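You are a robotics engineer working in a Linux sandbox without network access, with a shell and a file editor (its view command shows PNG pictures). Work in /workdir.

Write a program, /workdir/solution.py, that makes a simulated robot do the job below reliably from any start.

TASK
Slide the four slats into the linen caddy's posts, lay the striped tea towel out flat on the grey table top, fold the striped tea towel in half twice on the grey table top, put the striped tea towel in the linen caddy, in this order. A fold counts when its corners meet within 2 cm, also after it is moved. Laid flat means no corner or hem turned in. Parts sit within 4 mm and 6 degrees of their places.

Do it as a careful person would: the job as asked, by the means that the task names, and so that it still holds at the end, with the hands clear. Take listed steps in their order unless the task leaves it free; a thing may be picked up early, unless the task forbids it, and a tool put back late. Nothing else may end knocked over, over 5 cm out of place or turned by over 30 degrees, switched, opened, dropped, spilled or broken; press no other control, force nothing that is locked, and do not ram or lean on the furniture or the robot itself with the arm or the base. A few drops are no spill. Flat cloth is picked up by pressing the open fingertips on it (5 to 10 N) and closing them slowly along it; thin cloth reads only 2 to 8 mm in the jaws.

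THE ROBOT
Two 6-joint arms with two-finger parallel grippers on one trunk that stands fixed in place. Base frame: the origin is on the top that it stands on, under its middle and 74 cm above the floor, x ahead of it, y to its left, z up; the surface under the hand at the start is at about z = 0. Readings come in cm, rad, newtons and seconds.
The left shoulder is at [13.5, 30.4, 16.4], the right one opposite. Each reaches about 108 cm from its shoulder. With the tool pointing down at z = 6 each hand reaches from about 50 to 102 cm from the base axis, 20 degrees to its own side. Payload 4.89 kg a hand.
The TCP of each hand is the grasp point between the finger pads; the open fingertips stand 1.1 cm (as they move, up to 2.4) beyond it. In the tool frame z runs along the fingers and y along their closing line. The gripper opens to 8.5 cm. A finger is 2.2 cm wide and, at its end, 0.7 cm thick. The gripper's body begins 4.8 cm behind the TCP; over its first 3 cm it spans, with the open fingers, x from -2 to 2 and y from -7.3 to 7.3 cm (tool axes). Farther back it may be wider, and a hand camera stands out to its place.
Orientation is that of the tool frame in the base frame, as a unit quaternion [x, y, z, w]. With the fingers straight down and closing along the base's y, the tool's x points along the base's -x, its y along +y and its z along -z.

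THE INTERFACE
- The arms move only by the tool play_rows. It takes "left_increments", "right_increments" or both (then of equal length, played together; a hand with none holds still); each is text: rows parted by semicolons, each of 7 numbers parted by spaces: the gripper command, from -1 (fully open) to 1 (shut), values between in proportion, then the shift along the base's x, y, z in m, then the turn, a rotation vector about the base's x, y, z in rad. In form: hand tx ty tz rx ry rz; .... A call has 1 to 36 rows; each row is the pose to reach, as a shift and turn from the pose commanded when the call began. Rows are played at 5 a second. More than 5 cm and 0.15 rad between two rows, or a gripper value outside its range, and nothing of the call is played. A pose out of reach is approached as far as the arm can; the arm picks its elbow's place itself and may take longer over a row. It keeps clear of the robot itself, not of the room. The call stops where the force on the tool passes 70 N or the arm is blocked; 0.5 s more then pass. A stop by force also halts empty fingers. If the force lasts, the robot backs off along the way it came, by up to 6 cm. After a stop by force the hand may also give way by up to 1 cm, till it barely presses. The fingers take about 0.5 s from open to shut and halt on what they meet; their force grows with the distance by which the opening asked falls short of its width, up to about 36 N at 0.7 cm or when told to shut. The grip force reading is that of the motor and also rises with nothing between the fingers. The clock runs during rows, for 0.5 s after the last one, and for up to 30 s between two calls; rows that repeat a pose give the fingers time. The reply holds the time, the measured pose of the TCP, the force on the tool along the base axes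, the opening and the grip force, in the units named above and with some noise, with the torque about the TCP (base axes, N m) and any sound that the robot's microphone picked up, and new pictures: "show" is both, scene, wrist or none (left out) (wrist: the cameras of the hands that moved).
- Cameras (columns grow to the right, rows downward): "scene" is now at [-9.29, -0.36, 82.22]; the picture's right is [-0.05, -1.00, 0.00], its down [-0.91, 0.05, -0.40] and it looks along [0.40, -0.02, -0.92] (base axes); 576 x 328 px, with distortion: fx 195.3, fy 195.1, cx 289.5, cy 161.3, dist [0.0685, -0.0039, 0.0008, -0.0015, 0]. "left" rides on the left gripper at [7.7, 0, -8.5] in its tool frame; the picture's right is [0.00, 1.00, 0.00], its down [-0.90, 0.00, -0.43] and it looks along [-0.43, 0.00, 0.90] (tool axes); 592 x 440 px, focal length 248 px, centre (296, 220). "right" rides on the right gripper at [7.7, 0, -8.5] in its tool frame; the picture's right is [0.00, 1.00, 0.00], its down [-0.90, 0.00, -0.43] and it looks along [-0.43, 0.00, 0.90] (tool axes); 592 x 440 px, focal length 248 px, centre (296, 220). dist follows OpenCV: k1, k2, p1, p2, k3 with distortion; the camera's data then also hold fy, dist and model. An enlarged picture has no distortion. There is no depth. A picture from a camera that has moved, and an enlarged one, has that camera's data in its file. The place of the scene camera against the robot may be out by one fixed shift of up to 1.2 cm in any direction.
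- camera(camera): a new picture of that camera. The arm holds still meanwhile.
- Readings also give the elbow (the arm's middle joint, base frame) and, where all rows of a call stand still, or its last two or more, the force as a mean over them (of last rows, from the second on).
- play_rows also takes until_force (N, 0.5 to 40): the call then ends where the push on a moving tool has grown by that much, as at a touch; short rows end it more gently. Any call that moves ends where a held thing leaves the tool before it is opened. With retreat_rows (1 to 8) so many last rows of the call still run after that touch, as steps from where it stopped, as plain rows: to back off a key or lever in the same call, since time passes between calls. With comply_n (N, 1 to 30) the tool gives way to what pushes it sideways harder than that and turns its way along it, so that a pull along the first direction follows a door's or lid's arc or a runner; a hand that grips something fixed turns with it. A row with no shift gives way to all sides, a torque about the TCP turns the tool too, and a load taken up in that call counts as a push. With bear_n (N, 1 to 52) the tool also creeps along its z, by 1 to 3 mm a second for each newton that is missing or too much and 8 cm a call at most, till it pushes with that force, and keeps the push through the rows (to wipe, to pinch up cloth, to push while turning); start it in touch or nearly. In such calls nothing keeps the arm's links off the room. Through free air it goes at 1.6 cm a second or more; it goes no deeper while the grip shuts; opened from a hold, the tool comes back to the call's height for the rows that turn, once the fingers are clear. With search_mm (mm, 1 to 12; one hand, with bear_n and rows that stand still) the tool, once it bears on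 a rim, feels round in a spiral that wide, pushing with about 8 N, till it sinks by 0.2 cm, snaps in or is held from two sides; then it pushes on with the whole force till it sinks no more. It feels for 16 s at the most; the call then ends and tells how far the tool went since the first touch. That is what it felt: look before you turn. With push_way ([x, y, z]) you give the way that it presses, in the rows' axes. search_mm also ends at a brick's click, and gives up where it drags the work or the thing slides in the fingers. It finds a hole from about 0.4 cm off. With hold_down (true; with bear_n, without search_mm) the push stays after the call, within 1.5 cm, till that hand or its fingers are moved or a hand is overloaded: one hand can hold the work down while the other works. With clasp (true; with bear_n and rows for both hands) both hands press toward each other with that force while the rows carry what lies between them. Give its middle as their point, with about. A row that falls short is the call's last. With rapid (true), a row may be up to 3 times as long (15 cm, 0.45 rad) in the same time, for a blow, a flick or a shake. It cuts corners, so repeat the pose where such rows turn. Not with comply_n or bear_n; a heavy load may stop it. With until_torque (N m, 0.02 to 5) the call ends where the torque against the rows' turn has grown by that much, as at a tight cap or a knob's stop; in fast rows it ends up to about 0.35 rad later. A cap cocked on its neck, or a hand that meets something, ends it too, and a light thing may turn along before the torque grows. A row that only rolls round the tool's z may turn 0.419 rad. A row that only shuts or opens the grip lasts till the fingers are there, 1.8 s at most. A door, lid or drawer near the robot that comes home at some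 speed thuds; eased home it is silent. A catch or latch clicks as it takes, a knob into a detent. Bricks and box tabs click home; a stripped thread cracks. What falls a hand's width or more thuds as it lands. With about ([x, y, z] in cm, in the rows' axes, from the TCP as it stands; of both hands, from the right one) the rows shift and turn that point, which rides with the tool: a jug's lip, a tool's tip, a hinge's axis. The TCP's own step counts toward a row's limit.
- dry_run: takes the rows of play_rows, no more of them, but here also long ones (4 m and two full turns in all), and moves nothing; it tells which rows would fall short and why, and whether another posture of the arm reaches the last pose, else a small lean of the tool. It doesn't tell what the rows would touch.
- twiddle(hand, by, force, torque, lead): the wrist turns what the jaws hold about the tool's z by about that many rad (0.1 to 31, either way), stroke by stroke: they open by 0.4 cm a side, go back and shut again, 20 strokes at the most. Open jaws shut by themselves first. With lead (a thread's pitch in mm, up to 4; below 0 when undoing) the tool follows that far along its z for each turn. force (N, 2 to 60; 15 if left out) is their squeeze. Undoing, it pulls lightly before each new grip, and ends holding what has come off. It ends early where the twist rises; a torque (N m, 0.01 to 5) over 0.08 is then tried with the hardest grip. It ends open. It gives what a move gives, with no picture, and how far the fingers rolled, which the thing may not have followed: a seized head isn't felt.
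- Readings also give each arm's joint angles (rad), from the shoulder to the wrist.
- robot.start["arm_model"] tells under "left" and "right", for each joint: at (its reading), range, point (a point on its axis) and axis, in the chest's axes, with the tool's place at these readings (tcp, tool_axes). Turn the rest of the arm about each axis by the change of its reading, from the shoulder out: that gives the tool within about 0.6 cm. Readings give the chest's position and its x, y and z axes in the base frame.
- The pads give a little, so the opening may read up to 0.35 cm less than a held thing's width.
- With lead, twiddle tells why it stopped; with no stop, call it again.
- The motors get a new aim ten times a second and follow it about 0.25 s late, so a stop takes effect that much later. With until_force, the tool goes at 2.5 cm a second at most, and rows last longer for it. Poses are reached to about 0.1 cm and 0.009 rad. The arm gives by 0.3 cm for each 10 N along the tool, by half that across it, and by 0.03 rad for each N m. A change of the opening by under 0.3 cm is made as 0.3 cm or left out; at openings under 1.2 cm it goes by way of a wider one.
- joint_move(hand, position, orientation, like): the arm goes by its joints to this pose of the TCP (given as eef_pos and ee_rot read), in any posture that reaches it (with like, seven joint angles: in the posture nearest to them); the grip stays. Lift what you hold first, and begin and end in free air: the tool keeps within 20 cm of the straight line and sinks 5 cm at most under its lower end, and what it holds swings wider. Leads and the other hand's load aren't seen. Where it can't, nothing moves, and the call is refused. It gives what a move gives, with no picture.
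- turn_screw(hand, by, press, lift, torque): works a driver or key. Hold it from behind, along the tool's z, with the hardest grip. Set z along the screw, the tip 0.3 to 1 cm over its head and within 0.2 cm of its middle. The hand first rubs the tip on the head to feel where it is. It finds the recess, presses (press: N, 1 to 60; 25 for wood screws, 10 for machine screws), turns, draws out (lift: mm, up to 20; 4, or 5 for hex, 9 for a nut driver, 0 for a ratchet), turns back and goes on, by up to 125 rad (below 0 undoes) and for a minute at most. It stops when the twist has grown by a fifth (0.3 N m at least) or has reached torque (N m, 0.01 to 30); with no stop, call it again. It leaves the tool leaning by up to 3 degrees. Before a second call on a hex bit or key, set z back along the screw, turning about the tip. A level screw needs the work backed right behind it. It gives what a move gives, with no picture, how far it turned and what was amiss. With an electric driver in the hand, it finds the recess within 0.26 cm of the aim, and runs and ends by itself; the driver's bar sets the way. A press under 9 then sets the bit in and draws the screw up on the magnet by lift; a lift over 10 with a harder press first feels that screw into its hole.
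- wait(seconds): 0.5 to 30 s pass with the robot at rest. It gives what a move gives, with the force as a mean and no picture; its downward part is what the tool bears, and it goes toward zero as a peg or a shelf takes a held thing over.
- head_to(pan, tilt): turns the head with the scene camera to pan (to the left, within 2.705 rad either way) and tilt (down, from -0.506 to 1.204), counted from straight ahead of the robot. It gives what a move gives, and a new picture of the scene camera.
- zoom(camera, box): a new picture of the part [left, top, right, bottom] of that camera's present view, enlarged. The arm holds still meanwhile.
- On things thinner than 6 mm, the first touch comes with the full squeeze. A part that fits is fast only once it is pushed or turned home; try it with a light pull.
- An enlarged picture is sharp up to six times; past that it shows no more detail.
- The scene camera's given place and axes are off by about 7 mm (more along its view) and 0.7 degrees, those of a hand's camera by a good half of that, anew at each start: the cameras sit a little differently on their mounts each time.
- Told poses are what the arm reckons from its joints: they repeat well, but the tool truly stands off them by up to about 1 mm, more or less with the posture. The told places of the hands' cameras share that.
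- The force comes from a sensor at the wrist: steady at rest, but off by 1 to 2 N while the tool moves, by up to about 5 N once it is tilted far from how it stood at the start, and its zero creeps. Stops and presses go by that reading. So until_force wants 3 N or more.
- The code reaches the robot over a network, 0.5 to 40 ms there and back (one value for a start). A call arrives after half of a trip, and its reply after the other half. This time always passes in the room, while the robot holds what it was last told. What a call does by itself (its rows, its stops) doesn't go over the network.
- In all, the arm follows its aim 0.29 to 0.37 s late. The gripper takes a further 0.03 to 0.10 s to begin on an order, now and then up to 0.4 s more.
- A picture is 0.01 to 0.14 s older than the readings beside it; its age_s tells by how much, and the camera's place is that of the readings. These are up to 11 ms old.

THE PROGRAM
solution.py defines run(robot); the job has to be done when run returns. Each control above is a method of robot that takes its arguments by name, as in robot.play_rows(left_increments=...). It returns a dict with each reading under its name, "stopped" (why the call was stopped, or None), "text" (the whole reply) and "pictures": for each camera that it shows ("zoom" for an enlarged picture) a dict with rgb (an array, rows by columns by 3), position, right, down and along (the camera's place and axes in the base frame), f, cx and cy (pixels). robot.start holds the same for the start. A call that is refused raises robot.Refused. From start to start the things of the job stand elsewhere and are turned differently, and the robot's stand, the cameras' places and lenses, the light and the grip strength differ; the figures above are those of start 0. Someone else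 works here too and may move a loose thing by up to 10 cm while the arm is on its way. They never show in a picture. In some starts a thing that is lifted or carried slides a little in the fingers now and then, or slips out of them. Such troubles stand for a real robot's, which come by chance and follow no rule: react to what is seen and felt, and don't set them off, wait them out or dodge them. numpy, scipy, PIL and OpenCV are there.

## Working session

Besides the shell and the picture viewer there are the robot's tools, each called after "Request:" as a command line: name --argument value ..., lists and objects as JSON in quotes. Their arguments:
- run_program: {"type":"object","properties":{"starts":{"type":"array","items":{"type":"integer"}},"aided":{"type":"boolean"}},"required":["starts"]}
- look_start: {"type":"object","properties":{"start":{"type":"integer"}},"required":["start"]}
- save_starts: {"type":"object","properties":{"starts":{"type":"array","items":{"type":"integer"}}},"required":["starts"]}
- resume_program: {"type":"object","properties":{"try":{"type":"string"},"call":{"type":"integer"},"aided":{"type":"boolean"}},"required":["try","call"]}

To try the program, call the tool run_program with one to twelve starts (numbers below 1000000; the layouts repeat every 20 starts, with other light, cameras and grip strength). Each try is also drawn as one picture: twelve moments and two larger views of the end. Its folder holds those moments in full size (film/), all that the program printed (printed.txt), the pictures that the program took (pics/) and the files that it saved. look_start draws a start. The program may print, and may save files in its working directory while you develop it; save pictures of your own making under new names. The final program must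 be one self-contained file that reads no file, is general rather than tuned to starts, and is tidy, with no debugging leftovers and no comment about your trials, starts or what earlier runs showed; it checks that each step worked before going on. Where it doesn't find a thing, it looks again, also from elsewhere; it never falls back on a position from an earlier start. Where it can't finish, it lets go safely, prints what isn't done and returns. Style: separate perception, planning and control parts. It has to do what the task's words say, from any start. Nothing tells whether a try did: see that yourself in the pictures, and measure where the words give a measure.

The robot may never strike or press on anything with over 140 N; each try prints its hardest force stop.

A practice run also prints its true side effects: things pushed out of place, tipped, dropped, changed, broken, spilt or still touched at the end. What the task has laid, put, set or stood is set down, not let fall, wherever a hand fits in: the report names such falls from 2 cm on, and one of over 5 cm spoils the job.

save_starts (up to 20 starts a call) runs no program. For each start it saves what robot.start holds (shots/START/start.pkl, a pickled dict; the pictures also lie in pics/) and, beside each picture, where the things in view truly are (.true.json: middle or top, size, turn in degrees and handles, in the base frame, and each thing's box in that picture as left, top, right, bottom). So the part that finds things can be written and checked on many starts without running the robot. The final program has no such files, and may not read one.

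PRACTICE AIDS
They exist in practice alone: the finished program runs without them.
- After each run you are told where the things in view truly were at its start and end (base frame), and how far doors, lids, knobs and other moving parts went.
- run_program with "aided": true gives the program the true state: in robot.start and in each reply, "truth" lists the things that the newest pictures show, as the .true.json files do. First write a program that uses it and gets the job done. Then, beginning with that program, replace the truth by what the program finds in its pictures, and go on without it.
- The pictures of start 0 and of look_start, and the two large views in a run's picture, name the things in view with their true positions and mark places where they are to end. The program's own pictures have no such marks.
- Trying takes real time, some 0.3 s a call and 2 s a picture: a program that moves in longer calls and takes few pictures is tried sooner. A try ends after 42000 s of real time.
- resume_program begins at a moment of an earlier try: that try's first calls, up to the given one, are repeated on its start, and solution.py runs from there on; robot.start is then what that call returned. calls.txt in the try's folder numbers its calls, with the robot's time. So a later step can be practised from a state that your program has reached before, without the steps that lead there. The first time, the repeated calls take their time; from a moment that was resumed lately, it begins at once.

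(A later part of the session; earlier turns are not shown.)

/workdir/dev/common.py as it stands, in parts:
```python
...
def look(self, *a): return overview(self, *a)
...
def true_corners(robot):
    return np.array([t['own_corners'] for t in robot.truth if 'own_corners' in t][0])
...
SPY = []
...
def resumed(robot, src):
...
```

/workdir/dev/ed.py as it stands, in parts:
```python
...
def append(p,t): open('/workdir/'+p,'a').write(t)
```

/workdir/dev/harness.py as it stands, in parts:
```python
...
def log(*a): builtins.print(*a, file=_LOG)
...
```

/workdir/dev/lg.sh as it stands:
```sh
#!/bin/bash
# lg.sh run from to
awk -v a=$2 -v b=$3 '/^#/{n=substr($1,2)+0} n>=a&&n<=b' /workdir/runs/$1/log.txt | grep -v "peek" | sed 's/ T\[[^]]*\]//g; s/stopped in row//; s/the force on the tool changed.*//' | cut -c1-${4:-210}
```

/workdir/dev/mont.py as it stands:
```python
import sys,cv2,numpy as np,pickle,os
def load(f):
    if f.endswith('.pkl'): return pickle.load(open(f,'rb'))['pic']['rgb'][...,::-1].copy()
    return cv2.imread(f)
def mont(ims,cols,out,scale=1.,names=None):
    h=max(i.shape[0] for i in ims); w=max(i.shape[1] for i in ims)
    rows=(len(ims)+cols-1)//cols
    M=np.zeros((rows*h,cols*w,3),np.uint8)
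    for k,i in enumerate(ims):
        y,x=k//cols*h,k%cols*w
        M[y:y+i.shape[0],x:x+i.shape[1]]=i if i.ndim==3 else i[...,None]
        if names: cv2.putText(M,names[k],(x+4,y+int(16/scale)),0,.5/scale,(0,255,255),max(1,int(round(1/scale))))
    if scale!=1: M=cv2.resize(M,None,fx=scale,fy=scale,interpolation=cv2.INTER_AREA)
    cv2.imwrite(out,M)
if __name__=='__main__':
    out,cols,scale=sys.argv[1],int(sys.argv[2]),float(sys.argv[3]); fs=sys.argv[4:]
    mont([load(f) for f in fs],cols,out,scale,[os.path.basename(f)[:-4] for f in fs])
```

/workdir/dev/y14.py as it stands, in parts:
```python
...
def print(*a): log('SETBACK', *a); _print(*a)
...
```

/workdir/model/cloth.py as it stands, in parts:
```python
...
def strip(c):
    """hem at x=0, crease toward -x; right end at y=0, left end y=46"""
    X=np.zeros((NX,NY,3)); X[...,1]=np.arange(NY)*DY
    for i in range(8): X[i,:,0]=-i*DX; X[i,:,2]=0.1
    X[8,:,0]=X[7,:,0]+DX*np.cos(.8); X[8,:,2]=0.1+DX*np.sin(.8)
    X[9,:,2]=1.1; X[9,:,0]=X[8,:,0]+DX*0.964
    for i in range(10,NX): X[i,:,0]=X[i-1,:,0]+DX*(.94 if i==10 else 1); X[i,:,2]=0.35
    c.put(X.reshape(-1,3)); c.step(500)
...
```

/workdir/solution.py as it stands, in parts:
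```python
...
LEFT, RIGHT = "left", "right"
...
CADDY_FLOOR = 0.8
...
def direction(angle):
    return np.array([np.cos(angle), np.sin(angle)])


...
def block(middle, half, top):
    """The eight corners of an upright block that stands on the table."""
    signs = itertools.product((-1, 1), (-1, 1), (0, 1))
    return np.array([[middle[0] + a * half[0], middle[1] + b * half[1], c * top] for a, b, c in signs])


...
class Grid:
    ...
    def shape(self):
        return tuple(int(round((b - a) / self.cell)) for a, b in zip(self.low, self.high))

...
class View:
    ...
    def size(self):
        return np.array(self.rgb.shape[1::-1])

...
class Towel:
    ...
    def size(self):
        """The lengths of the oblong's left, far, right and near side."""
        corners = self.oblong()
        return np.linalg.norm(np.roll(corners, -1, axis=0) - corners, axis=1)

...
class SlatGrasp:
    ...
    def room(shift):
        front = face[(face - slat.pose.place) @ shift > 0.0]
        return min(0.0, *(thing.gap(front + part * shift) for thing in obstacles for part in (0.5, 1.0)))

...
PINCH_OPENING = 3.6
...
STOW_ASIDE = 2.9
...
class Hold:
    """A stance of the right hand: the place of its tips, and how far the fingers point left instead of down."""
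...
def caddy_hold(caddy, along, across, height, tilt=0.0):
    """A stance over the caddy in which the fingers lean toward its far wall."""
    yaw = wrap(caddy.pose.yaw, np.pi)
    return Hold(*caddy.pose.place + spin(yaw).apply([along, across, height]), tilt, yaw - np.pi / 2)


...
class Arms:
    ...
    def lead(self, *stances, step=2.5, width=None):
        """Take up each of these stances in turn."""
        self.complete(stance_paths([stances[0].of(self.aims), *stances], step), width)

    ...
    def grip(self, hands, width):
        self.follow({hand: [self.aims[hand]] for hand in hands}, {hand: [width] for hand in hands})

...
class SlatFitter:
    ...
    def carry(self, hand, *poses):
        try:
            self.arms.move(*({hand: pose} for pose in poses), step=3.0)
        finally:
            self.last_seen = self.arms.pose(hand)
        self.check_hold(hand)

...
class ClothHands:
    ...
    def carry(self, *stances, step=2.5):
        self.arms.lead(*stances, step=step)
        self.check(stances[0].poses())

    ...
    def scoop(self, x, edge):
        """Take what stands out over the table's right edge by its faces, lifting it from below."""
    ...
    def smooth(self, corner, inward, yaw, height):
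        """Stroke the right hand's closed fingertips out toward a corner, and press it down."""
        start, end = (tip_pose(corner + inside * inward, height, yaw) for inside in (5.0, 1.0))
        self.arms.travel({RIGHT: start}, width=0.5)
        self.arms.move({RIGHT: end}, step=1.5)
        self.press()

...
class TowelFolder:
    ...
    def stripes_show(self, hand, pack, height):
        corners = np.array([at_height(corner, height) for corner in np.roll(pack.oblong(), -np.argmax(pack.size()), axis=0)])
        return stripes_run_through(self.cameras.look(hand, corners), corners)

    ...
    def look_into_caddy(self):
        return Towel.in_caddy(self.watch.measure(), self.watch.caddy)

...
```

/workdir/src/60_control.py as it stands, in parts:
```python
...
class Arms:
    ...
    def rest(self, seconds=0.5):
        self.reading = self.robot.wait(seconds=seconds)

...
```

```bash
cd /workdir; dev/lg.sh 088_start224 216 290 170 | grep -v "^  >" | cut -c1-190; grep -n "STAGE\|scoop" runs/088_start218/log.txt runs/088_start217/log.txt runs/088_start219/log.txt | cut -c1-100 | head -60
```

```text
#216 t=375.7 g/attempt/fold_across/slide/travel/move/complete | r [62.42, -39.89, 3.86] y88.5 F[0.5, 0.0, 1.4] op7.52 
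#217 t=378.2 keep_trying/attempt/fold_across/slide/touch/push | r [62.46, -39.91, 1.73] y88.5 F[-0.3, -0.3, 2.7] op7.57 STOP  10 (right hand): 
#218 t=381.2 o/put_away/keep_trying/attempt/fold_across/slide | r [63.19, -57.47, 1.67] y89.8 F[-0.3, 1.4, 4.1] op7.59 
#219 t=385.6 s/look/look/overview/glance/travel/move/complete | l [48.1, 53.99, 30.01] y0.3 F[-0.5, -0.4, 0.3] op8.51 | r [50.97, -24.12, 44.46] y-0.3 F[0.7, -0.3, 1.3] o
#220 t=386.6 tempt/fold_across/look/look/overview/glance/rest | l [48.11, 53.98, 30.01] y0.3 F[-0.4, -0.6, 0.2] op8.51 | r [51.0, -24.13, 44.45] y-0.3 F[0.6, -0.4, 1.3] o
#221 PIC right tempt/fold_across/look/look/overview/glance/look ([[69.4, -62.9, -0.4], [69.4, -62.7, -0.6], [71.6, -16.9, 0.3], [71.6, -17.2, 0.4]], 0.52, 1.6)
TOWEL  area 0.50 size [15.03 43.49 15.95 44.93] uneven 0.8 oblong [[56.2, -15.3], [71.1, -16.8], [70.0, -60.2], [54.0, -60.2]] [([69.9, -60.1], 1.03), ([71.0, -16.9], 1.0
#222 t=390.6 s/look/look/overview/glance/travel/move/complete | l [48.46, -2.2, 44.51] y0.2 F[-0.9, -0.4, 0.3] op8.51 | r [48.01, -42.0, 29.99] y-0.2 F[-0.4, -0.1, 1.9] o
#223 t=391.6 tempt/fold_across/look/look/overview/glance/rest | l [48.47, -2.17, 44.53] y0.3 F[-1.1, -0.1, 0.0] op8.51 | r [48.02, -41.99, 30.0] y-0.2 F[-0.3, -0.1, 1.8] 
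#224 PIC left tempt/fold_across/look/look/overview/glance/look ([[69.4, -62.9, -0.4], [69.4, -62.7, -0.6], [71.6, -16.9, 0.3], [71.6, -17.2, 0.4]], 0.52, 1.6)
TOWEL  area 0.49 size [15.18 43.33 15.89 44.68] uneven 1.5 oblong [[56.0, -15.6], [71.1, -16.8], [70.1, -60.1], [54.2, -60.2]] [([70.0, -60.0], 1.06), ([71.0, -16.9], 1.0
#225 t=394.7 t/fold_across/bend_up/scoop/travel/move/complete | r [69.19, -70.4, 12.7] y-0.2 F[2.3, -1.1, 1.9] op6.01 
#226 t=397.8 /attempt/fold_across/bend_up/scoop/lead/complete | r [69.14, -62.7, 0.39] y-0.0 F[5.0, -1.5, 2.9] op6.01 
#227 t=399.2 ay/keep_trying/attempt/fold_across/bend_up/scoop | r [69.18, -63.44, 0.88] y-0.0 F[5.0, -1.5, 3.4] op2.4 
#228 t=400.2 ep_trying/attempt/fold_across/bend_up/scoop/grip | r [69.18, -63.44, 0.91] y-0.0 F[5.2, -0.9, 5.2] op0.29 
#229 t=406.5 trying/attempt/fold_across/bend_up/lead/complete | r [68.92, -63.36, 1.33] y0.2 F[4.8, -2.1, 3.8] op0.24 
#230 t=407.7 ying/attempt/fold_across/bend_up/leave_edge/grip | r [68.93, -63.36, 1.32] y0.2 F[5.1, -2.1, 3.4] op6.01 
#231 t=410.7 mpt/fold_across/bend_up/leave_edge/lead/complete | r [69.03, -70.14, 12.71] y-0.2 F[3.4, -0.6, 1.3] op6.01 
#232 t=411.6 g/attempt/fold_across/scoop/travel/move/complete | r [67.58, -70.31, 12.75] y-0.2 F[2.5, -0.5, 2.2] op6.01 
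#233 t=414.6 p_trying/attempt/fold_across/scoop/lead/complete | r [67.58, -62.71, 0.34] y0.0 F[5.1, -1.3, 3.2] op6.01 
#234 t=416.1 o/put_away/keep_trying/attempt/fold_across/scoop | r [67.57, -63.37, 0.85] y-0.0 F[5.4, -1.9, 3.6] op2.4 
#235 t=417.1 _away/keep_trying/attempt/fold_across/scoop/grip | r [67.57, -63.36, 0.88] y-0.0 F[5.1, -1.2, 5.2] op0.29 
#236 t=417.9 s/look/look/overview/glance/travel/move/complete | l [48.47, -2.16, 44.53] y0.3 F[-1.0, -0.3, 0.1] op8.51 
#237 t=418.9 tempt/fold_across/look/look/overview/glance/rest | l [48.47, -2.16, 44.53] y0.3 F[-0.8, 0.3, 0.0] op8.51 | r [67.57, -63.36, 0.88] y-0.0 F[5.1, -1.3, 5.1] op
#238 PIC left tempt/fold_across/look/look/overview/glance/look ([[69.4, -63.0, 0.8], [69.5, -62.8, 0.7], [71.6, -17.1, 0.3], [71.6, -17.4, 0.4]], 0.52, 1.6)
TOWEL  area 0.48 size [15.18 43.18 16.92 44.44] uneven 1.7 oblong [[56.0, -15.8], [71.1, -17.0], [71.1, -60.2], [54.2, -60.2]] [([71.0, -60.1], 0.62), ([71.0, -17.1], 1.0
#239 t=422.9 _trying/attempt/fold_across/travel/move/complete | l [48.04, 53.96, 30.02] y0.2 F[-0.3, -0.6, 0.3] op8.51 
#240 t=430.7 p_trying/attempt/fold_across/carry/lead/complete | r [59.77, -45.58, 14.53] y32.3 F[-0.4, -0.6, 1.4] op0.29 
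#241 t=437.4 p_trying/attempt/fold_across/carry/lead/complete | r [68.98, -16.12, 2.75] y-0.1 F[-1.6, -1.0, 3.6] op0.29 
#242 t=438.8 ay/keep_trying/attempt/fold_across/lead/complete | r [68.97, -16.11, 3.35] y-0.1 F[-1.7, -0.4, 3.7] op1.36 
#243 t=441.1 ay/keep_trying/attempt/fold_across/lead/complete | r [68.99, -11.93, 3.36] y-0.1 F[-1.4, -1.2, 3.7] op1.36 
#244 t=443.3 ay/keep_trying/attempt/fold_across/lead/complete | r [68.99, -11.88, 12.09] y0.1 F[-1.0, 0.0, 1.7] op1.36 
#245 t=446.9 /attempt/fold_across/smooth/travel/move/complete | r [67.58, -20.47, 3.61] y-45.4 F[0.1, 0.5, 2.0] op0.55 
#246 t=448.4 _trying/attempt/fold_across/smooth/move/complete | r [70.44, -17.66, 3.59] y-45.4 F[-0.1, -0.3, 1.8] op0.55 
#247 t=449.9 ying/attempt/fold_across/smooth/press/touch/push | r [70.43, -17.64, 2.89] y-45.4 F[-0.7, -0.5, 3.4] op0.55 STOP  5 (right hand): 
#248 t=451.3 g/attempt/fold_across/smooth/press/move/complete | r [70.39, -17.66, 12.98] y-45.4 F[0.4, -0.7, 1.6] op0.55 
#249 t=452.3 ut_away/keep_trying/attempt/fold_across/pat/rest | l [48.05, 53.94, 30.03] y0.2 F[-0.4, -0.6, 0.3] op8.51 | r [70.38, -17.66, 12.98] y-45.4 F[0.4, -0.7, 1.5]
TEST prepat [0 0 0]
#250 PIC right ut_away/keep_trying/attempt/fold_across/pat/look ([[70.8, -16.2, 0.4], [71.1, -16.6, 0.8], [71.6, -17.1, 0.2], [71.6, -17.4, 0.3]], 0.26, 4.8)
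#251 t=455.4 attempt/fold_across/pat/pat/travel/move/complete | r [57.95, -36.48, 7.4] y-45.4 F[0.0, 0.2, 1.9] op1.43 
#252 t=458.0 ing/attempt/fold_across/pat/pat/press/touch/push | r [57.98, -36.49, 4.44] y-45.4 F[0.5, -0.6, 2.5] op1.43 
#253 t=459.7 ing/attempt/fold_across/pat/pat/press/touch/push | r [57.98, -36.5, 3.37] y-45.4 F[-0.3, -0.2, 1.8] op1.47 STOP  6 (right hand): 
#254 t=461.0 ing/attempt/fold_across/pat/pat/press/touch/push | r [57.98, -36.5, 2.93] y-45.4 F[0.0, -0.2, 4.0] op1.43 STOP  4 (right hand): 
#255 t=462.5 /attempt/fold_across/pat/pat/press/move/complete | r [57.88, -36.49, 12.96] y-45.4 F[-0.3, -0.1, 1.9] op1.47 
#256 t=465.3 s/look/look/overview/glance/travel/move/complete | l [48.04, 53.95, 30.03] y0.2 F[-0.4, -0.4, 0.1] op8.51 | r [50.98, -24.09, 44.51] y-0.5 F[0.0, 0.2, 1.4] o
#257 t=466.3 tempt/fold_across/look/look/overview/glance/rest | l [48.04, 53.95, 30.03] y0.2 F[0.1, -0.4, 0.1] op8.51 | r [51.0, -24.1, 44.48] y-0.5 F[0.0, 0.1, 1.2] op8.
#258 PIC right tempt/fold_across/look/look/overview/glance/look ([[70.5, -16.5, 0.4], [70.8, -16.8, 0.8], [71.3, -17.3, 0.2], [71.3, -17.6, 0.3]], 0.26, 2.8)
TOWEL  area 0.25 size [15.58 23.39 15.49 21.45] uneven 0.7 oblong [[55.5, -16.3], [71.1, -16.6], [71.0, -40.0], [55.7, -37.7]] [([70.9, -39.9], 1.06), ([71.0, -16.7], 1.0
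STAGE fold2 258
#259 PIC right o/put_away/keep_trying/attempt/stripes_show/look ([[70.5, -16.5, 0.4], [70.8, -16.8, 0.8], [71.3, -17.3, 0.2], [71.3, -17.6, 0.3]], 0.26, 2.8)
#260 t=470.9 p_trying/attempt/stow/slide/travel/move/complete | r [64.57, -23.48, 3.85] y89.7 F[0.5, 0.1, 1.7] op7.52 
#261 t=473.3 t_away/keep_trying/attempt/stow/slide/touch/push | r [64.59, -23.46, 1.93] y89.6 F[-0.5, -0.5, 3.5] op7.57 STOP  9 (right hand): 
#262 t=481.2 go/put_away/keep_trying/attempt/stow/slide | r [56.12, -45.87, 1.87] y-32.2 F[0.7, 0.6, 4.2] op7.59 
#263 t=485.4 go/put_away/keep_trying/attempt/stow/slide | r [52.07, -56.61, 1.88] y-90.4 F[1.0, 0.6, 4.7] op7.59 
#264 t=489.9 empt/stow/measure/view_from/travel/move/complete | l [59.05, 16.76, 31.74] y0.3 F[-0.6, 0.0, 0.4] op8.51 | r [48.01, -41.96, 29.9] y0.0 F[0.1, -0.4, 0.6] op7
#265 t=490.9 /keep_trying/attempt/stow/measure/view_from/rest | l [59.04, 16.78, 31.74] y0.3 F[-0.6, 0.4, 0.2] op8.51 | r [48.02, -41.97, 29.9] y-0.1 F[0.0, -0.6, 0.6] op
#266 PIC left /keep_trying/attempt/stow/measure/view_from/look ([[46.6, -63.6, -0.1], [46.2, -63.3, 0.3], [45.8, -62.7, -0.7], [45.7, -62.6, 0.0]], 0.26, 3.4)
#267 t=494.0 ing/attempt/stow/stand_back/travel/move/complete | l [48.09, 53.96, 30.04] y0.2 F[-0.7, -0.7, 0.7] op8.51 | r [48.03, -41.96, 29.9] y-0.1 F[0.1, -0.8, 0.7] o
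#268 t=496.9 p_trying/attempt/stow/scoop/travel/move/complete | r [48.46, -70.34, 12.66] y0.3 F[2.8, -0.5, 2.1] op6.05 
#269 t=499.9 way/keep_trying/attempt/stow/scoop/lead/complete | r [48.51, -62.64, 0.25] y0.3 F[4.6, -2.3, 3.3] op6.05 
#270 t=501.3 go/put_away/keep_trying/attempt/stow/scoop | r [48.47, -63.37, 0.86] y0.3 F[5.1, -1.7, 3.2] op2.44 
#271 t=502.4 go/put_away/keep_trying/attempt/stow/scoop/grip | r [48.47, -63.3, 0.99] y0.2 F[5.2, -0.5, 8.5] op0.48 
#272 t=507.8 way/keep_trying/attempt/stow/carry/lead/complete | r [48.47, -46.66, 31.39] y0.2 F[0.2, -0.3, 0.8] op0.44 
#273 t=513.6 way/keep_trying/attempt/stow/carry/lead/complete | r [69.26, 15.15, 31.17] y-87.1 F[-0.6, -1.1, 1.2] op0.44 
#274 t=518.5 way/keep_trying/attempt/stow/carry/lead/complete | r [55.85, 20.82, 10.01] y-87.2 F[0.2, -1.2, 1.8] op0.44 
#275 t=521.5 way/keep_trying/attempt/stow/carry/lead/complete | r [44.99, 21.29, 5.53] y-87.5 F[-0.1, -0.3, 1.8] op0.44 
#276 t=522.5 go/put_away/keep_trying/attempt/stow/grip | r [44.99, 21.29, 5.53] y-87.5 F[-0.4, -0.7, 1.5] op1.85 
#277 t=524.0 /put_away/keep_trying/attempt/stow/lead/complete | r [43.02, 21.18, 8.15] y-87.4 F[0.6, -0.4, 1.4] op1.85 
#278 t=527.0 /put_away/keep_trying/attempt/stow/lead/complete | r [43.92, 21.22, 13.34] y-87.2 F[0.1, -0.5, 1.2] op3.63 
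#279 t=528.4 _trying/attempt/stow/smooth/travel/move/complete | r [47.55, 20.73, 4.32] y-87.4 F[-0.7, -1.0, 0.9] op0.48 
#280 t=529.9 ay/keep_trying/attempt/stow/smooth/move/complete | r [44.56, 23.48, 4.39] y-87.4 F[-0.2, -0.4, 1.5] op0.48 
#281 t=531.4 keep_trying/attempt/stow/smooth/press/touch/push | r [44.59, 23.47, 3.7] y-87.4 F[-0.3, -0.3, 2.8] op0.48 STOP  5 (right hand): 
#282 t=532.8 p_trying/attempt/stow/smooth/press/move/complete | r [44.58, 23.46, 12.97] y-87.4 F[0.4, -0.2, 0.9] op0.48 
#283 t=537.2 nto_caddy/measure/view_from/travel/move/complete | l [59.13, 16.8, 31.71] y0.3 F[-0.5, 0.7, 0.8] op8.51 | r [47.97, -41.96, 29.97] y0.0 F[0.3, -0.1, 1.4] op0
#284 t=538.2 empt/stow/look_into_caddy/measure/view_from/rest | l [59.13, 16.82, 31.72] y0.3 F[-0.7, 0.5, 0.9] op8.51 | r [47.99, -41.93, 29.97] y0.0 F[0.5, 0.0, 1.3] op0
#285 PIC left empt/stow/look_into_caddy/measure/view_from/look ([[42.0, 22.1, 1.2], [42.5, 22.7, 1.5], [42.3, 23.4, 1.0], [42.6, 23.4, 1.1]], 0.25, 5.1)
TOWEL caddy area 0.25 size [22.87 15.24 19.87 14.91] uneven 1.1 oblong [[42.2, 23.4], [64.7, 27.4], [66.0, 12.3], [46.4, 9.1]] [([64.8, 27.1], 0.8), ([42.3, 23.3], 0.97)]
STAGE stowed 285
#286 PIC left o/put_away/keep_trying/attempt/stripes_show/look ([[42.0, 22.1, 1.2], [42.5, 22.7, 1.5], [42.3, 23.4, 1.0], [42.6, 23.4, 1.1]], 0.25, 5.1)
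#287 t=541.4 go/stand_back/travel/move/complete | l [48.03, 53.95, 30.06] y0.1 F[-0.3, -0.3, 0.5] op8.51 | r [47.99, -41.92, 29.98] y0.0 F[0.4, -0.1, 1.2] op0.48 
runs/088_start218/log.txt:139:STAGE slats 135
runs/088_start218/log.txt:226:STAGE flat 204
runs/088_start218/log.txt:243:STAGE fold1 218
runs/088_start218/log.txt:256:#228 t=416.8 t/fold_across/bend_up/scoop/travel/move/complete | r [63.
runs/088_start218/log.txt:257:#229 t=419.9 /attempt/fold_across/bend_up/scoop/lead/complete | r [62.
runs/088_start218/log.txt:258:#230 t=421.4 ay/keep_trying/attempt/fold_across/bend_up/scoop | r [63.
runs/088_start218/log.txt:259:#231 t=422.4 ep_trying/attempt/fold_across/bend_up/scoop/grip | r [62.
runs/088_start218/log.txt:263:#235 t=433.9 g/attempt/fold_across/scoop/travel/move/complete | r [61.
runs/088_start218/log.txt:264:#236 t=437.0 p_trying/attempt/fold_across/scoop/lead/complete | r [61.
runs/088_start218/log.txt:265:#237 t=438.5 o/put_away/keep_trying/attempt/fold_across/scoop | r [61.
runs/088_start218/log.txt:266:#238 t=439.6 _away/keep_trying/attempt/fold_across/scoop/grip | r [61.
runs/088_start218/log.txt:292:STAGE fold2 260
runs/088_start218/log.txt:304:#270 t=519.8 p_trying/attempt/stow/scoop/travel/move/complete | r [43.
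runs/088_start218/log.txt:305:#271 t=522.9 way/keep_trying/attempt/stow/scoop/lead/complete | r [43.
runs/088_start218/log.txt:306:#272 t=524.4 go/put_away/keep_trying/attempt/stow/scoop | r [43.56, -7
runs/088_start218/log.txt:307:#273 t=525.5 go/put_away/keep_trying/attempt/stow/scoop/grip | r [43.5
runs/088_start218/log.txt:323:STAGE stowed 287
runs/088_start217/log.txt:124:STAGE slats 120
runs/088_start217/log.txt:327:STAGE flat 287
runs/088_start217/log.txt:342:STAGE fold1 299
runs/088_start217/log.txt:355:#309 t=622.9 t/fold_across/bend_up/scoop/travel/move/complete | r [63.
runs/088_start217/log.txt:356:#310 t=625.9 /attempt/fold_across/bend_up/scoop/lead/complete | r [63.
runs/088_start217/log.txt:357:#311 t=627.2 ay/keep_trying/attempt/fold_across/bend_up/scoop | r [63.
runs/088_start217/log.txt:358:#312 t=628.2 ep_trying/attempt/fold_across/bend_up/scoop/grip | r [63.
runs/088_start217/log.txt:362:#316 t=639.6 g/attempt/fold_across/scoop/travel/move/complete | r [61.
runs/088_start217/log.txt:363:#317 t=642.5 p_trying/attempt/fold_across/scoop/lead/complete | r [61.
runs/088_start217/log.txt:364:#318 t=643.9 o/put_away/keep_trying/attempt/fold_across/scoop | r [61.
runs/088_start217/log.txt:365:#319 t=644.9 _away/keep_trying/attempt/fold_across/scoop/grip | r [61.
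runs/088_start217/log.txt:391:STAGE fold2 341
runs/088_start217/log.txt:403:#351 t=723.1 p_trying/attempt/stow/scoop/travel/move/complete | r [43.
runs/088_start217/log.txt:404:#352 t=726.1 way/keep_trying/attempt/stow/scoop/lead/complete | r [43.
runs/088_start217/log.txt:405:#353 t=727.5 go/put_away/keep_trying/attempt/stow/scoop | r [43.65, -7
runs/088_start217/log.txt:406:#354 t=728.5 go/put_away/keep_trying/attempt/stow/scoop/grip | r [43.6
runs/088_start217/log.txt:422:STAGE stowed 368
runs/088_start219/log.txt:142:STAGE slats 138
runs/088_start219/log.txt:231:STAGE flat 209
runs/088_start219/log.txt:245:STAGE fold1 220
runs/088_start219/log.txt:258:#230 t=417.7 t/fold_across/bend_up/scoop/travel/move/complete | r [60.
runs/088_start219/log.txt:259:#231 t=420.8 /attempt/fold_across/bend_up/scoop/lead/complete | r [60.
runs/088_start219/log.txt:260:#232 t=422.3 ay/keep_trying/attempt/fold_across/bend_up/scoop | r [60.
runs/088_start219/log.txt:261:#233 t=423.4 ep_trying/attempt/fold_across/bend_up/scoop/grip | r [60.
runs/088_start219/log.txt:265:#237 t=435.0 g/attempt/fold_across/scoop/travel/move/complete | r [59.
runs/088_start219/log.txt:266:#238 t=438.1 p_trying/attempt/fold_across/scoop/lead/complete | r [59.
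runs/088_start219/log.txt:267:#239 t=439.6 o/put_away/keep_trying/attempt/fold_across/scoop | r [59.
runs/088_start219/log.txt:268:#240 t=440.8 _away/keep_trying/attempt/fold_across/scoop/grip | r [59.
runs/088_start219/log.txt:287:STAGE fold2 256
runs/088_start219/log.txt:299:#266 t=512.1 p_trying/attempt/stow/scoop/travel/move/complete | r [43.
runs/088_start219/log.txt:300:#267 t=515.2 way/keep_trying/attempt/stow/scoop/lead/complete | r [43.
runs/088_start219/log.txt:301:#268 t=516.7 go/put_away/keep_trying/attempt/stow/scoop | r [43.53, -7
runs/088_start219/log.txt:302:#269 t=518.0 go/put_away/keep_trying/attempt/stow/scoop/grip | r [43.5
runs/088_start219/log.txt:318:STAGE stowed 283
```

```bash
cd /workdir; cp -r src old/src_v14; cat > dev/wbase.py <<'E'
def shot(tag, cams=('right', 'scene')):
    s, c = SPY[0], SPY[1]; p = np.array(s.last['right_eef_pos'])
    log('PEEK', tag)
    for cam in cams:
        if cam == 'scene': c.look('scene', np.r_[block(p - [-5, 4, p[2] / 2], (14, 16), 0), [p + [0, 0, 3]]])
        else: s.camera(camera=cam)
def watch_from_right(arms, caddy):
    pass
def stow_try(robot, src, ways, aside=STOW_ASIDE, peeks=False, end=None):
    arms, cams, watch, f = resumed(robot, src); hands = f.hands; edge = f.room.right; caddy = watch.caddy
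    hold = hands.scoop(f.room.far - 26.0 + aside, edge)
    log('TEST', dict(ways=ways, aside=aside))
    hands.carry(Hold(hold.x, edge + 5.0, 10.0, 0.6), Hold(hold.x, edge + 14.0, 29.0))
    def H(w):
        h = caddy_hold(caddy, *w[:4]); return replace(h, yaw=h.yaw + (w[4] if len(w) > 4 else 0), bank=w[5] if len(w) > 5 else 0)
    hands.carry(H(ways[0]), step=3.0)
    if peeks:
        shot(0)
        for k, w in enumerate(ways[1:]): hands.carry(H(w), step=2.0); shot(k + 1)
    else: hands.carry(*map(H, ways[1:]), step=2.0)
    along, across = ways[-1][:2]; rest = ways[-1][4:]
    arms.grip([RIGHT], 1.8)
    arms.lead(H((along - 2.0, across, 6.0, 0.4, *rest)), step=1.5)
    arms.lead(caddy_hold(caddy, along - 2.0, across, 11.0), step=1.5, width=PINCH_OPENING)
    spot = caddy_hold(caddy, along - 2.0, across + aside, 0.0)
    hands.smooth(np.array([spot.x, spot.y]), direction(spot.yaw + np.pi / 4), spot.yaw, CADDY_FLOOR + 1.2)
    if end: end(arms, hands, caddy)
    pack = f.look_into_caddy(); ok = f.stripes_show(LEFT, pack, CADDY_FLOOR + 1.0); c = true_corners(SPY[0])
    print('RESULT stripes', ok, 'spread %.1f' % np.linalg.norm(c[:, None] - c, axis=-1).max(), 'top', [t['top_z'] for t in SPY[0].truth if 'own_corners' in t], pack.size())
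NOW = [(16, -2.4, 29, .4), (15, -2.4, 16, .4), (3, 3.9, 8, .5), (-4, 6.3, 5.2, .5), (-8, 4.8, 3.4, .4)]
E
cat > dev/w1.py <<'E'
def go(robot):
    stow_try(robot, '088', [(16, -2.4, 29, .4), (15, -2.4, 16, .4), (9, .7, 12, .45), (3, 3.9, 8, .5), (-4, 6.3, 5.2, .5), (-8, 4.8, 3.4, .4)], peeks=True)
E
cat > bw.sh <<'E'
#!/bin/bash
cd /workdir; cat src/*.py dev/harness.py dev/common.py dev/wbase.py dev/$1.py > solution.py; python3 -m py_compile solution.py && echo built
E
chmod +x bw.sh; ./bw.sh w1; cat > dev/pk.py <<'E'
import sys,glob,re
sys.path.insert(0,'/workdir/dev')
from top import *
ims=[];names=[]
for run in sys.argv[2:]:
  for d in sorted(glob.glob(f'/workdir/runs/{run}*')):
    tag=None
    for l in open(d+'/log.txt'):
        if l.startswith('PEEK'): tag=l.split()[1]
        m=re.match(r'#(\d+) PIC (\w+) (\S+)',l)
        if m and ('shot' in m.group(3) or 'stripes_show' in m.group(3)):
            im=pickle.load(open(d+'/snap_%03d.pkl'%int(m.group(1)),'rb'))['pic']['rgb'][...,::-1]
            s=min(470/im.shape[1],350/im.shape[0]); ims.append(cv2.resize(im,None,fx=s,fy=s,interpolation=cv2.INTER_AREA)); names.append(f'{run} {tag} {m.group(2)}')
mont(ims,int(sys.argv[1]),'/workdir/v/a.png',1.,names)
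E
```

```text
built
```

Request:
resume_program --try "088_start224" --call 267 --aided true

```text
start 224: the program ran to its end; ended at 542 s after 38 calls; force stops 0; side effects: none; picture: runs/096_start224/film.png
truly, at the start (base frame, cm): linen caddy middle [54.1, 16.8, 3.2], turned 93.0 degrees; long green slat middle [47.8, 34.2, 3.3], turned -173.0 degrees; short green slat middle [47.4, 37.6, 3.3], turned -173.0 degrees; short green slat middle [47.0, 41.0, 3.3], turned -173.0 degrees; long green slat middle [46.6, 44.3, 3.3], turned -173.0 degrees; striped tea towel middle [49.3, -17.4, 2.1], its own corners [[37.4, -19.8, 0.1], [40.9, -10.3, 0.1], [46.0, -10.1, 0.1], [58.1, -24.0, 0.1]], 21% lying open; grey table top top [32.0, -1.0, 0.0], turned 90.0 degrees; linen caddy top [54.1, 16.8, 0.8], turned 93.0 degrees; slat rack middle [47.2, 39.3, 1.1], turned 97.0 degrees
truly, at the end (base frame, cm): linen caddy middle [54.1, 16.8, 3.2], turned 93.0 degrees; long green slat middle [54.8, 5.8, 3.3], turned -177.0 degrees; short green slat middle [68.1, 17.3, 3.3], turned -87.0 degrees; short green slat middle [40.2, 16.2, 3.3], turned -88.0 degrees; long green slat middle [53.6, 27.8, 3.3], turned -178.0 degrees; striped tea towel middle [54.8, 18.3, 1.6], its own corners [[42.1, 22.1, 1.2], [42.6, 22.6, 1.5], [42.3, 23.4, 1.0], [42.7, 23.4, 1.1]], 25% lying open; grey table top top [32.0, -1.0, 0.0], turned 90.0 degrees; linen caddy top [54.1, 16.8, 0.8], turned 93.0 degrees; slat rack middle [47.2, 39.3, 1.1], turned 97.0 degrees
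RESULT stripes True spread 1.4 top [5.0] [22.91 15.3  20.05 14.93]
```

```bash
cd /workdir; python3 dev/pk.py 4 096
```

```text
(no output)
```

View /workdir/v/a.png

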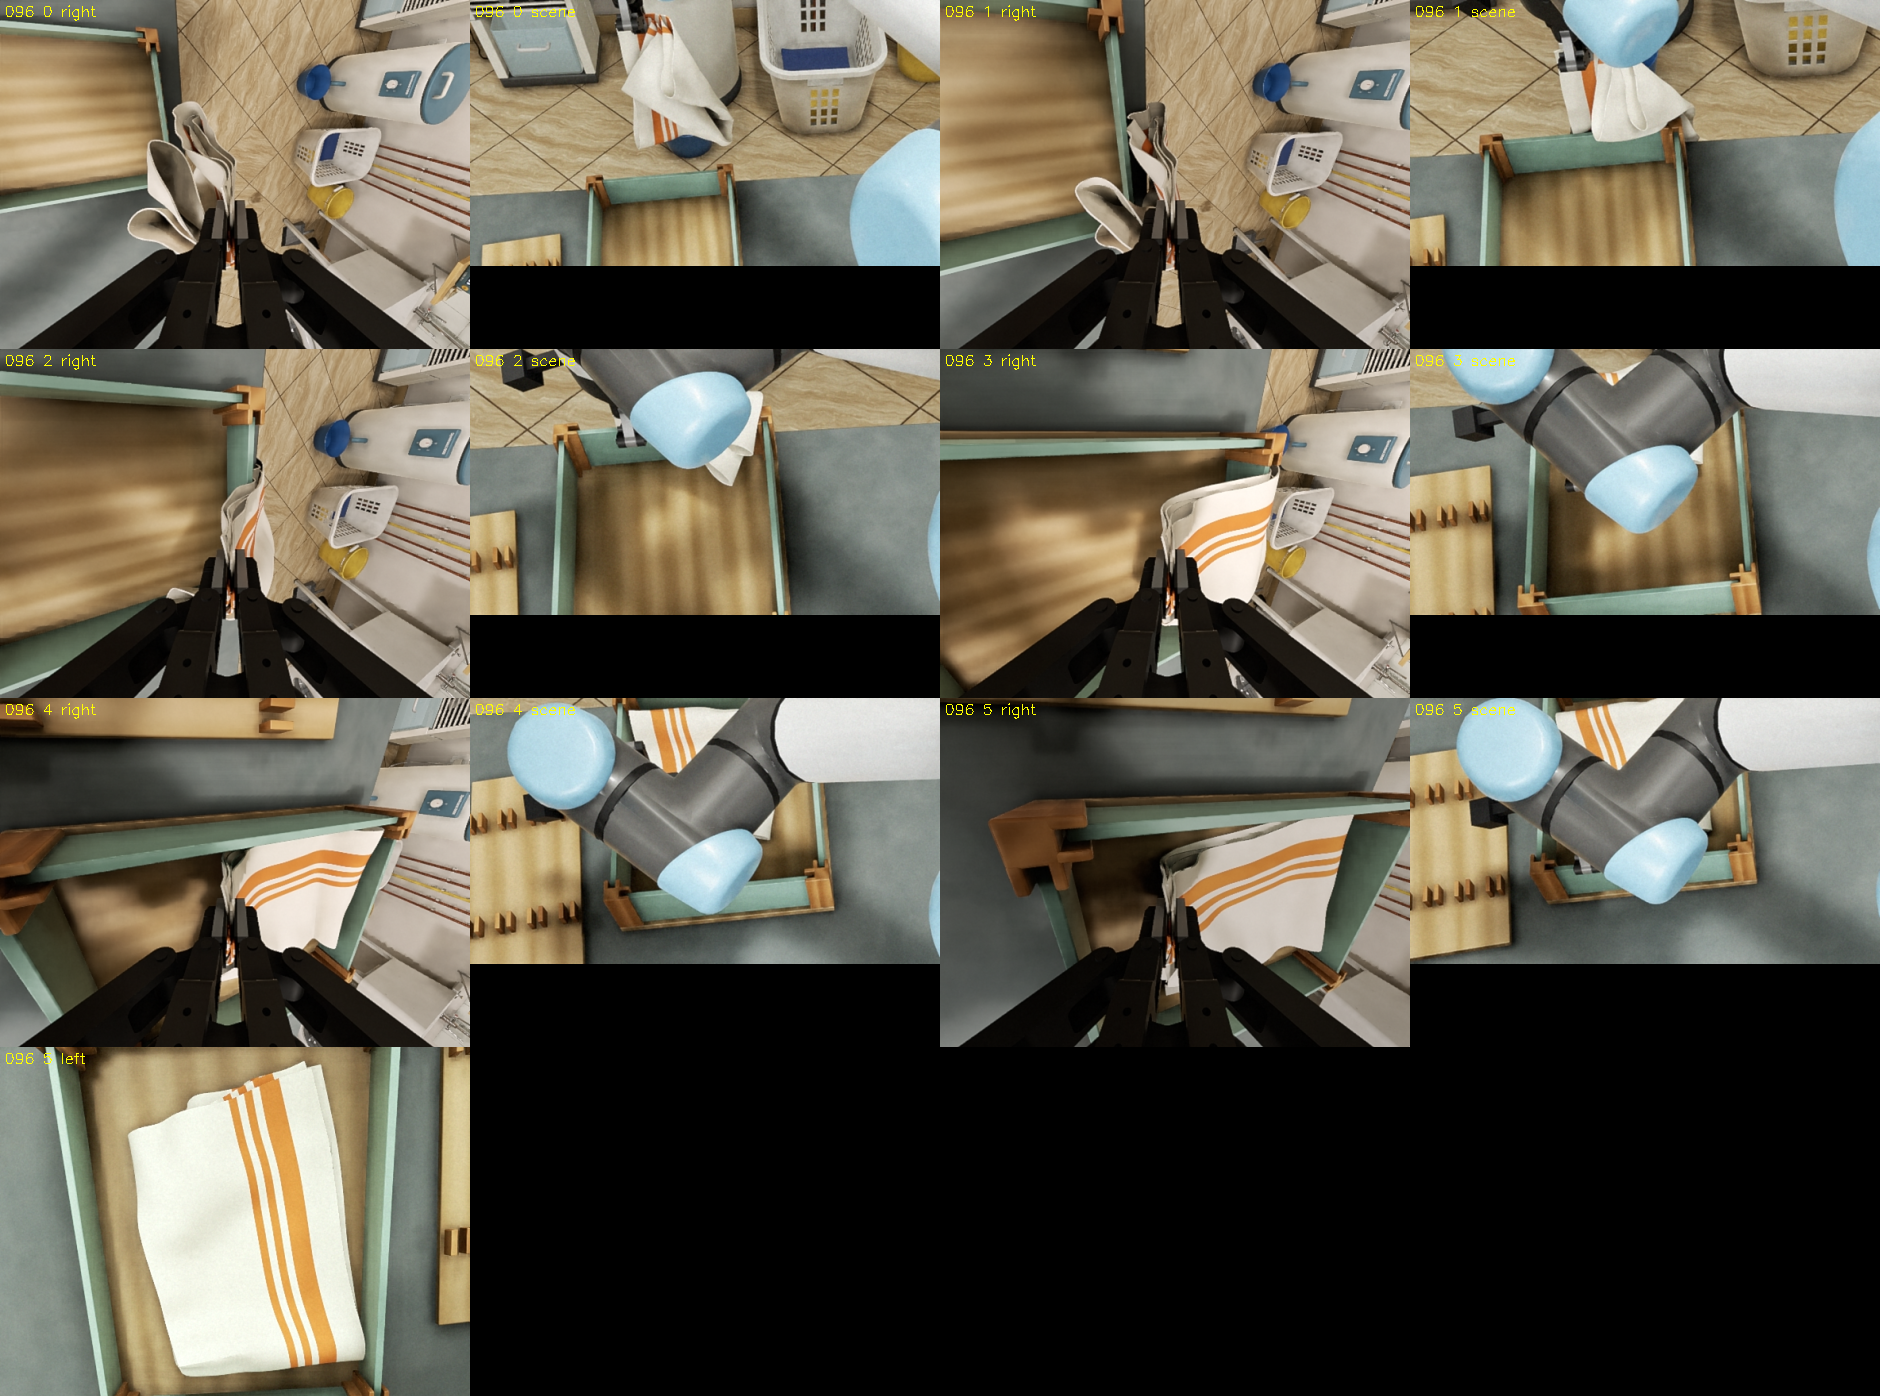

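```bash
cd /workdir; cat > dev/t71.py <<'E'
import glob,re,ast,numpy as np,collections
R=collections.defaultdict(list)
for f in sorted(glob.glob('runs/0[4-7]*/log.txt')):
    P=None; last=None; s2=None
    for l in open(f):
        m=re.match(r'TEST (\d+ )?(\{.*\})',l)
        if m:
            try: P=ast.literal_eval(m.group(2))
            except: pass
        if ' PIC ' in l and '([[' in l:
            t=ast.literal_eval(l[l.index('([['):]); c=np.array(t[0]); last=(np.linalg.norm(c[:,None]-c,axis=-1).max(),t[2],l.split()[0][1:])
        if l.startswith('STAGE fold2'): s2=last[0]
        if l.startswith('STAGE stowed') and P and 'stow_aside' in P: R[(f[5:8],P['stow_aside'])].append('%s:%.1f>%.1f(%.1f)'%(f[14:17].strip('/l'),s2 or 0,last[0],last[1]))
for k in sorted(R): print(k,' '.join(R[k]))
E
python3 dev/t71.py
```

```text
('059', 3.2) 84:2.1>5.3(3.6) 84:5.7>5.4(3.9) 85:2.9>2.8(3.3) 86:2.6>3.6(4.4) 87:2.1>2.6(4.3) 87:5.4>5.9(3.5) 92:1.6>1.9(3.1) 94:3.4>4.2(4.7) 94:2.1>2.6(3.5) 95:2.3>2.1(4.0) 95:1.5>2.1(3.4)
('059', 4.2) 88:2.0>2.5(3.3) 88:2.2>2.2(4.4) 89:2.1>2.1(3.1) 89:3.1>3.3(3.6) 90:2.0>3.2(3.4)
('065', 2.2) 112:2.8>2.5(3.4) 114:1.3>2.3(3.9) 115:2.3>2.5(4.7)
('065', 3.0) 108:1.5>1.4(3.3) 111:1.4>1.7(4.2) 118:2.1>2.1(4.1) 119:1.9>2.1(3.2)
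('067', 3.0) 109:2.0>2.2(3.8) 120:1.9>2.2(3.4) 121:1.7>1.9(4.4) 123:4.2>15.9(5.1) 124:1.6>2.1(4.2) 125:1.3>1.6(3.4) 126:2.3>2.6(4.7) 130:2.7>2.5(3.4) 132:1.5>2.6(3.5)
('067', 3.9) 121:2.1>3.2(4.3) 123:1.3>1.2(3.2) 126:2.3>2.3(3.8) 130:1.3>1.5(2.9) 131:1.7>2.3(4.4) 132:1.9>1.8(3.4)
('068', 3.9) 121:2.5>1.7(5.6)
('071', 3.9) 140:2.4>2.5(4.2) 143:1.5>1.3(3.9) 144:3.5>3.8(3.8) 145:3.0>3.8(4.1) 146:0.9>1.4(3.5) 147:1.9>2.0(3.6) 149:2.6>2.8(3.9) 152:1.9>1.8(4.0)
('073', 2.3) 172:1.4>1.4(3.9) 173:1.2>0.9(4.4) 176:0.5>1.4(3.5) 179:0.6>1.0(5.8)
('073', 3.0) 172:1.0>1.5(3.1) 178:1.9>1.6(3.5) 180:0.8>1.1(3.6) 187:0.6>0.8(5.5)
('073', 3.9) 174:1.0>1.3(5.7) 176:0.8>0.8(4.7) 177:1.4>1.0(4.8) 180:1.0>1.6(4.7)
```

```bash
cd /workdir; cat > dev/w2.py <<'E'
def go(robot):
    arms, cams, watch, f = resumed(robot, '088'); hands = f.hands; edge = f.room.right; caddy = watch.caddy
    aside = {97: 2.9, 98: 5.3}[N]
    hold = hands.scoop(f.room.far - 26.0 + aside, edge)
    hands.carry(Hold(hold.x, edge + 5.0, 10.0, 0.6), Hold(hold.x, edge + 14.0, 29.0))
    for tilt, bank in ((0, 0), (0, .45), (-.4, .45), (0, .45), (0, .8), (0, 0), (.4, 0), (-.4, 0)):
        hands.carry(replace(caddy_hold(caddy, 17, -10, 30, tilt), bank=bank), step=3.5); arms.rest(); shot('%s,%s' % (tilt, bank))
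E
./bw.sh w2
```

```text
built
```

Request:
resume_program --try "088_start224" --call 267 --aided true

```text
start 224: the program ran to its end; ended at 520 s after 18 calls; force stops 0; side effects: striped tea towel is still touched; picture: runs/097_start224/film.png
truly, at the start (base frame, cm): linen caddy middle [54.1, 16.8, 3.2], turned 93.0 degrees; long green slat middle [47.8, 34.2, 3.3], turned -173.0 degrees; short green slat middle [47.4, 37.6, 3.3], turned -173.0 degrees; short green slat middle [47.0, 41.0, 3.3], turned -173.0 degrees; long green slat middle [46.6, 44.3, 3.3], turned -173.0 degrees; striped tea towel middle [49.3, -17.4, 2.1], its own corners [[37.4, -19.8, 0.1], [40.9, -10.3, 0.1], [46.0, -10.1, 0.1], [58.1, -24.0, 0.1]], 21% lying open; grey table top top [32.0, -1.0, 0.0], turned 90.0 degrees; linen caddy top [54.1, 16.8, 0.8], turned 93.0 degrees; slat rack middle [47.2, 39.3, 1.1], turned 97.0 degrees
truly, at the end (base frame, cm): linen caddy middle [54.1, 16.8, 3.2], turned 93.0 degrees; long green slat middle [54.8, 5.8, 3.3], turned -177.0 degrees; short green slat middle [68.1, 17.3, 3.3], turned -88.0 degrees; short green slat middle [40.2, 16.2, 3.3], turned -88.0 degrees; long green slat middle [53.6, 27.8, 3.3], turned -178.0 degrees; striped tea towel middle [71.0, 7.7, 19.7], its own corners [[72.2, 8.0, 32.9], [72.1, 8.6, 32.7], [71.4, 9.2, 32.9], [71.5, 9.4, 32.6]], 8% lying open; grey table top top [32.0, -1.0, 0.0], turned 90.0 degrees; linen caddy top [54.1, 16.8, 0.8], turned 93.0 degrees; slat rack middle [47.2, 39.3, 1.1], turned 97.0 degrees
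FAILED a pose is out of reach
```

Request:
resume_program --try "088_start224" --call 267 --aided true

```text
start 224: the program ran to its end; ended at 520 s after 18 calls; force stops 0; side effects: striped tea towel is still touched; picture: runs/098_start224/film.png
truly, at the start (base frame, cm): linen caddy middle [54.1, 16.8, 3.2], turned 93.0 degrees; long green slat middle [47.8, 34.2, 3.3], turned -173.0 degrees; short green slat middle [47.4, 37.6, 3.3], turned -173.0 degrees; short green slat middle [47.0, 41.0, 3.3], turned -173.0 degrees; long green slat middle [46.6, 44.3, 3.3], turned -173.0 degrees; striped tea towel middle [49.3, -17.4, 2.1], its own corners [[37.4, -19.8, 0.1], [40.9, -10.3, 0.1], [46.0, -10.1, 0.1], [58.1, -24.0, 0.1]], 21% lying open; grey table top top [32.0, -1.0, 0.0], turned 90.0 degrees; linen caddy top [54.1, 16.8, 0.8], turned 93.0 degrees; slat rack middle [47.2, 39.3, 1.1], turned 97.0 degrees
truly, at the end (base frame, cm): linen caddy middle [54.1, 16.8, 3.2], turned 93.0 degrees; long green slat middle [54.8, 5.8, 3.3], turned -177.0 degrees; short green slat middle [68.1, 17.3, 3.3], turned -88.0 degrees; short green slat middle [40.2, 16.2, 3.3], turned -88.0 degrees; long green slat middle [53.6, 27.8, 3.3], turned -178.0 degrees; striped tea towel middle [71.0, 9.1, 20.6], its own corners [[73.1, 10.1, 33.6], [73.3, 10.7, 33.2], [70.8, 11.1, 33.5], [70.8, 11.4, 33.4]], 8% lying open; grey table top top [32.0, -1.0, 0.0], turned 90.0 degrees; linen caddy top [54.1, 16.8, 0.8], turned 93.0 degrees; slat rack middle [47.2, 39.3, 1.1], turned 97.0 degrees
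FAILED a pose is out of reach
```

```bash
cd /workdir; python3 dev/pk.py 4 097; cp v/a.png v/b.png; python3 dev/pk.py 4 098
```

```text
(no output)
```

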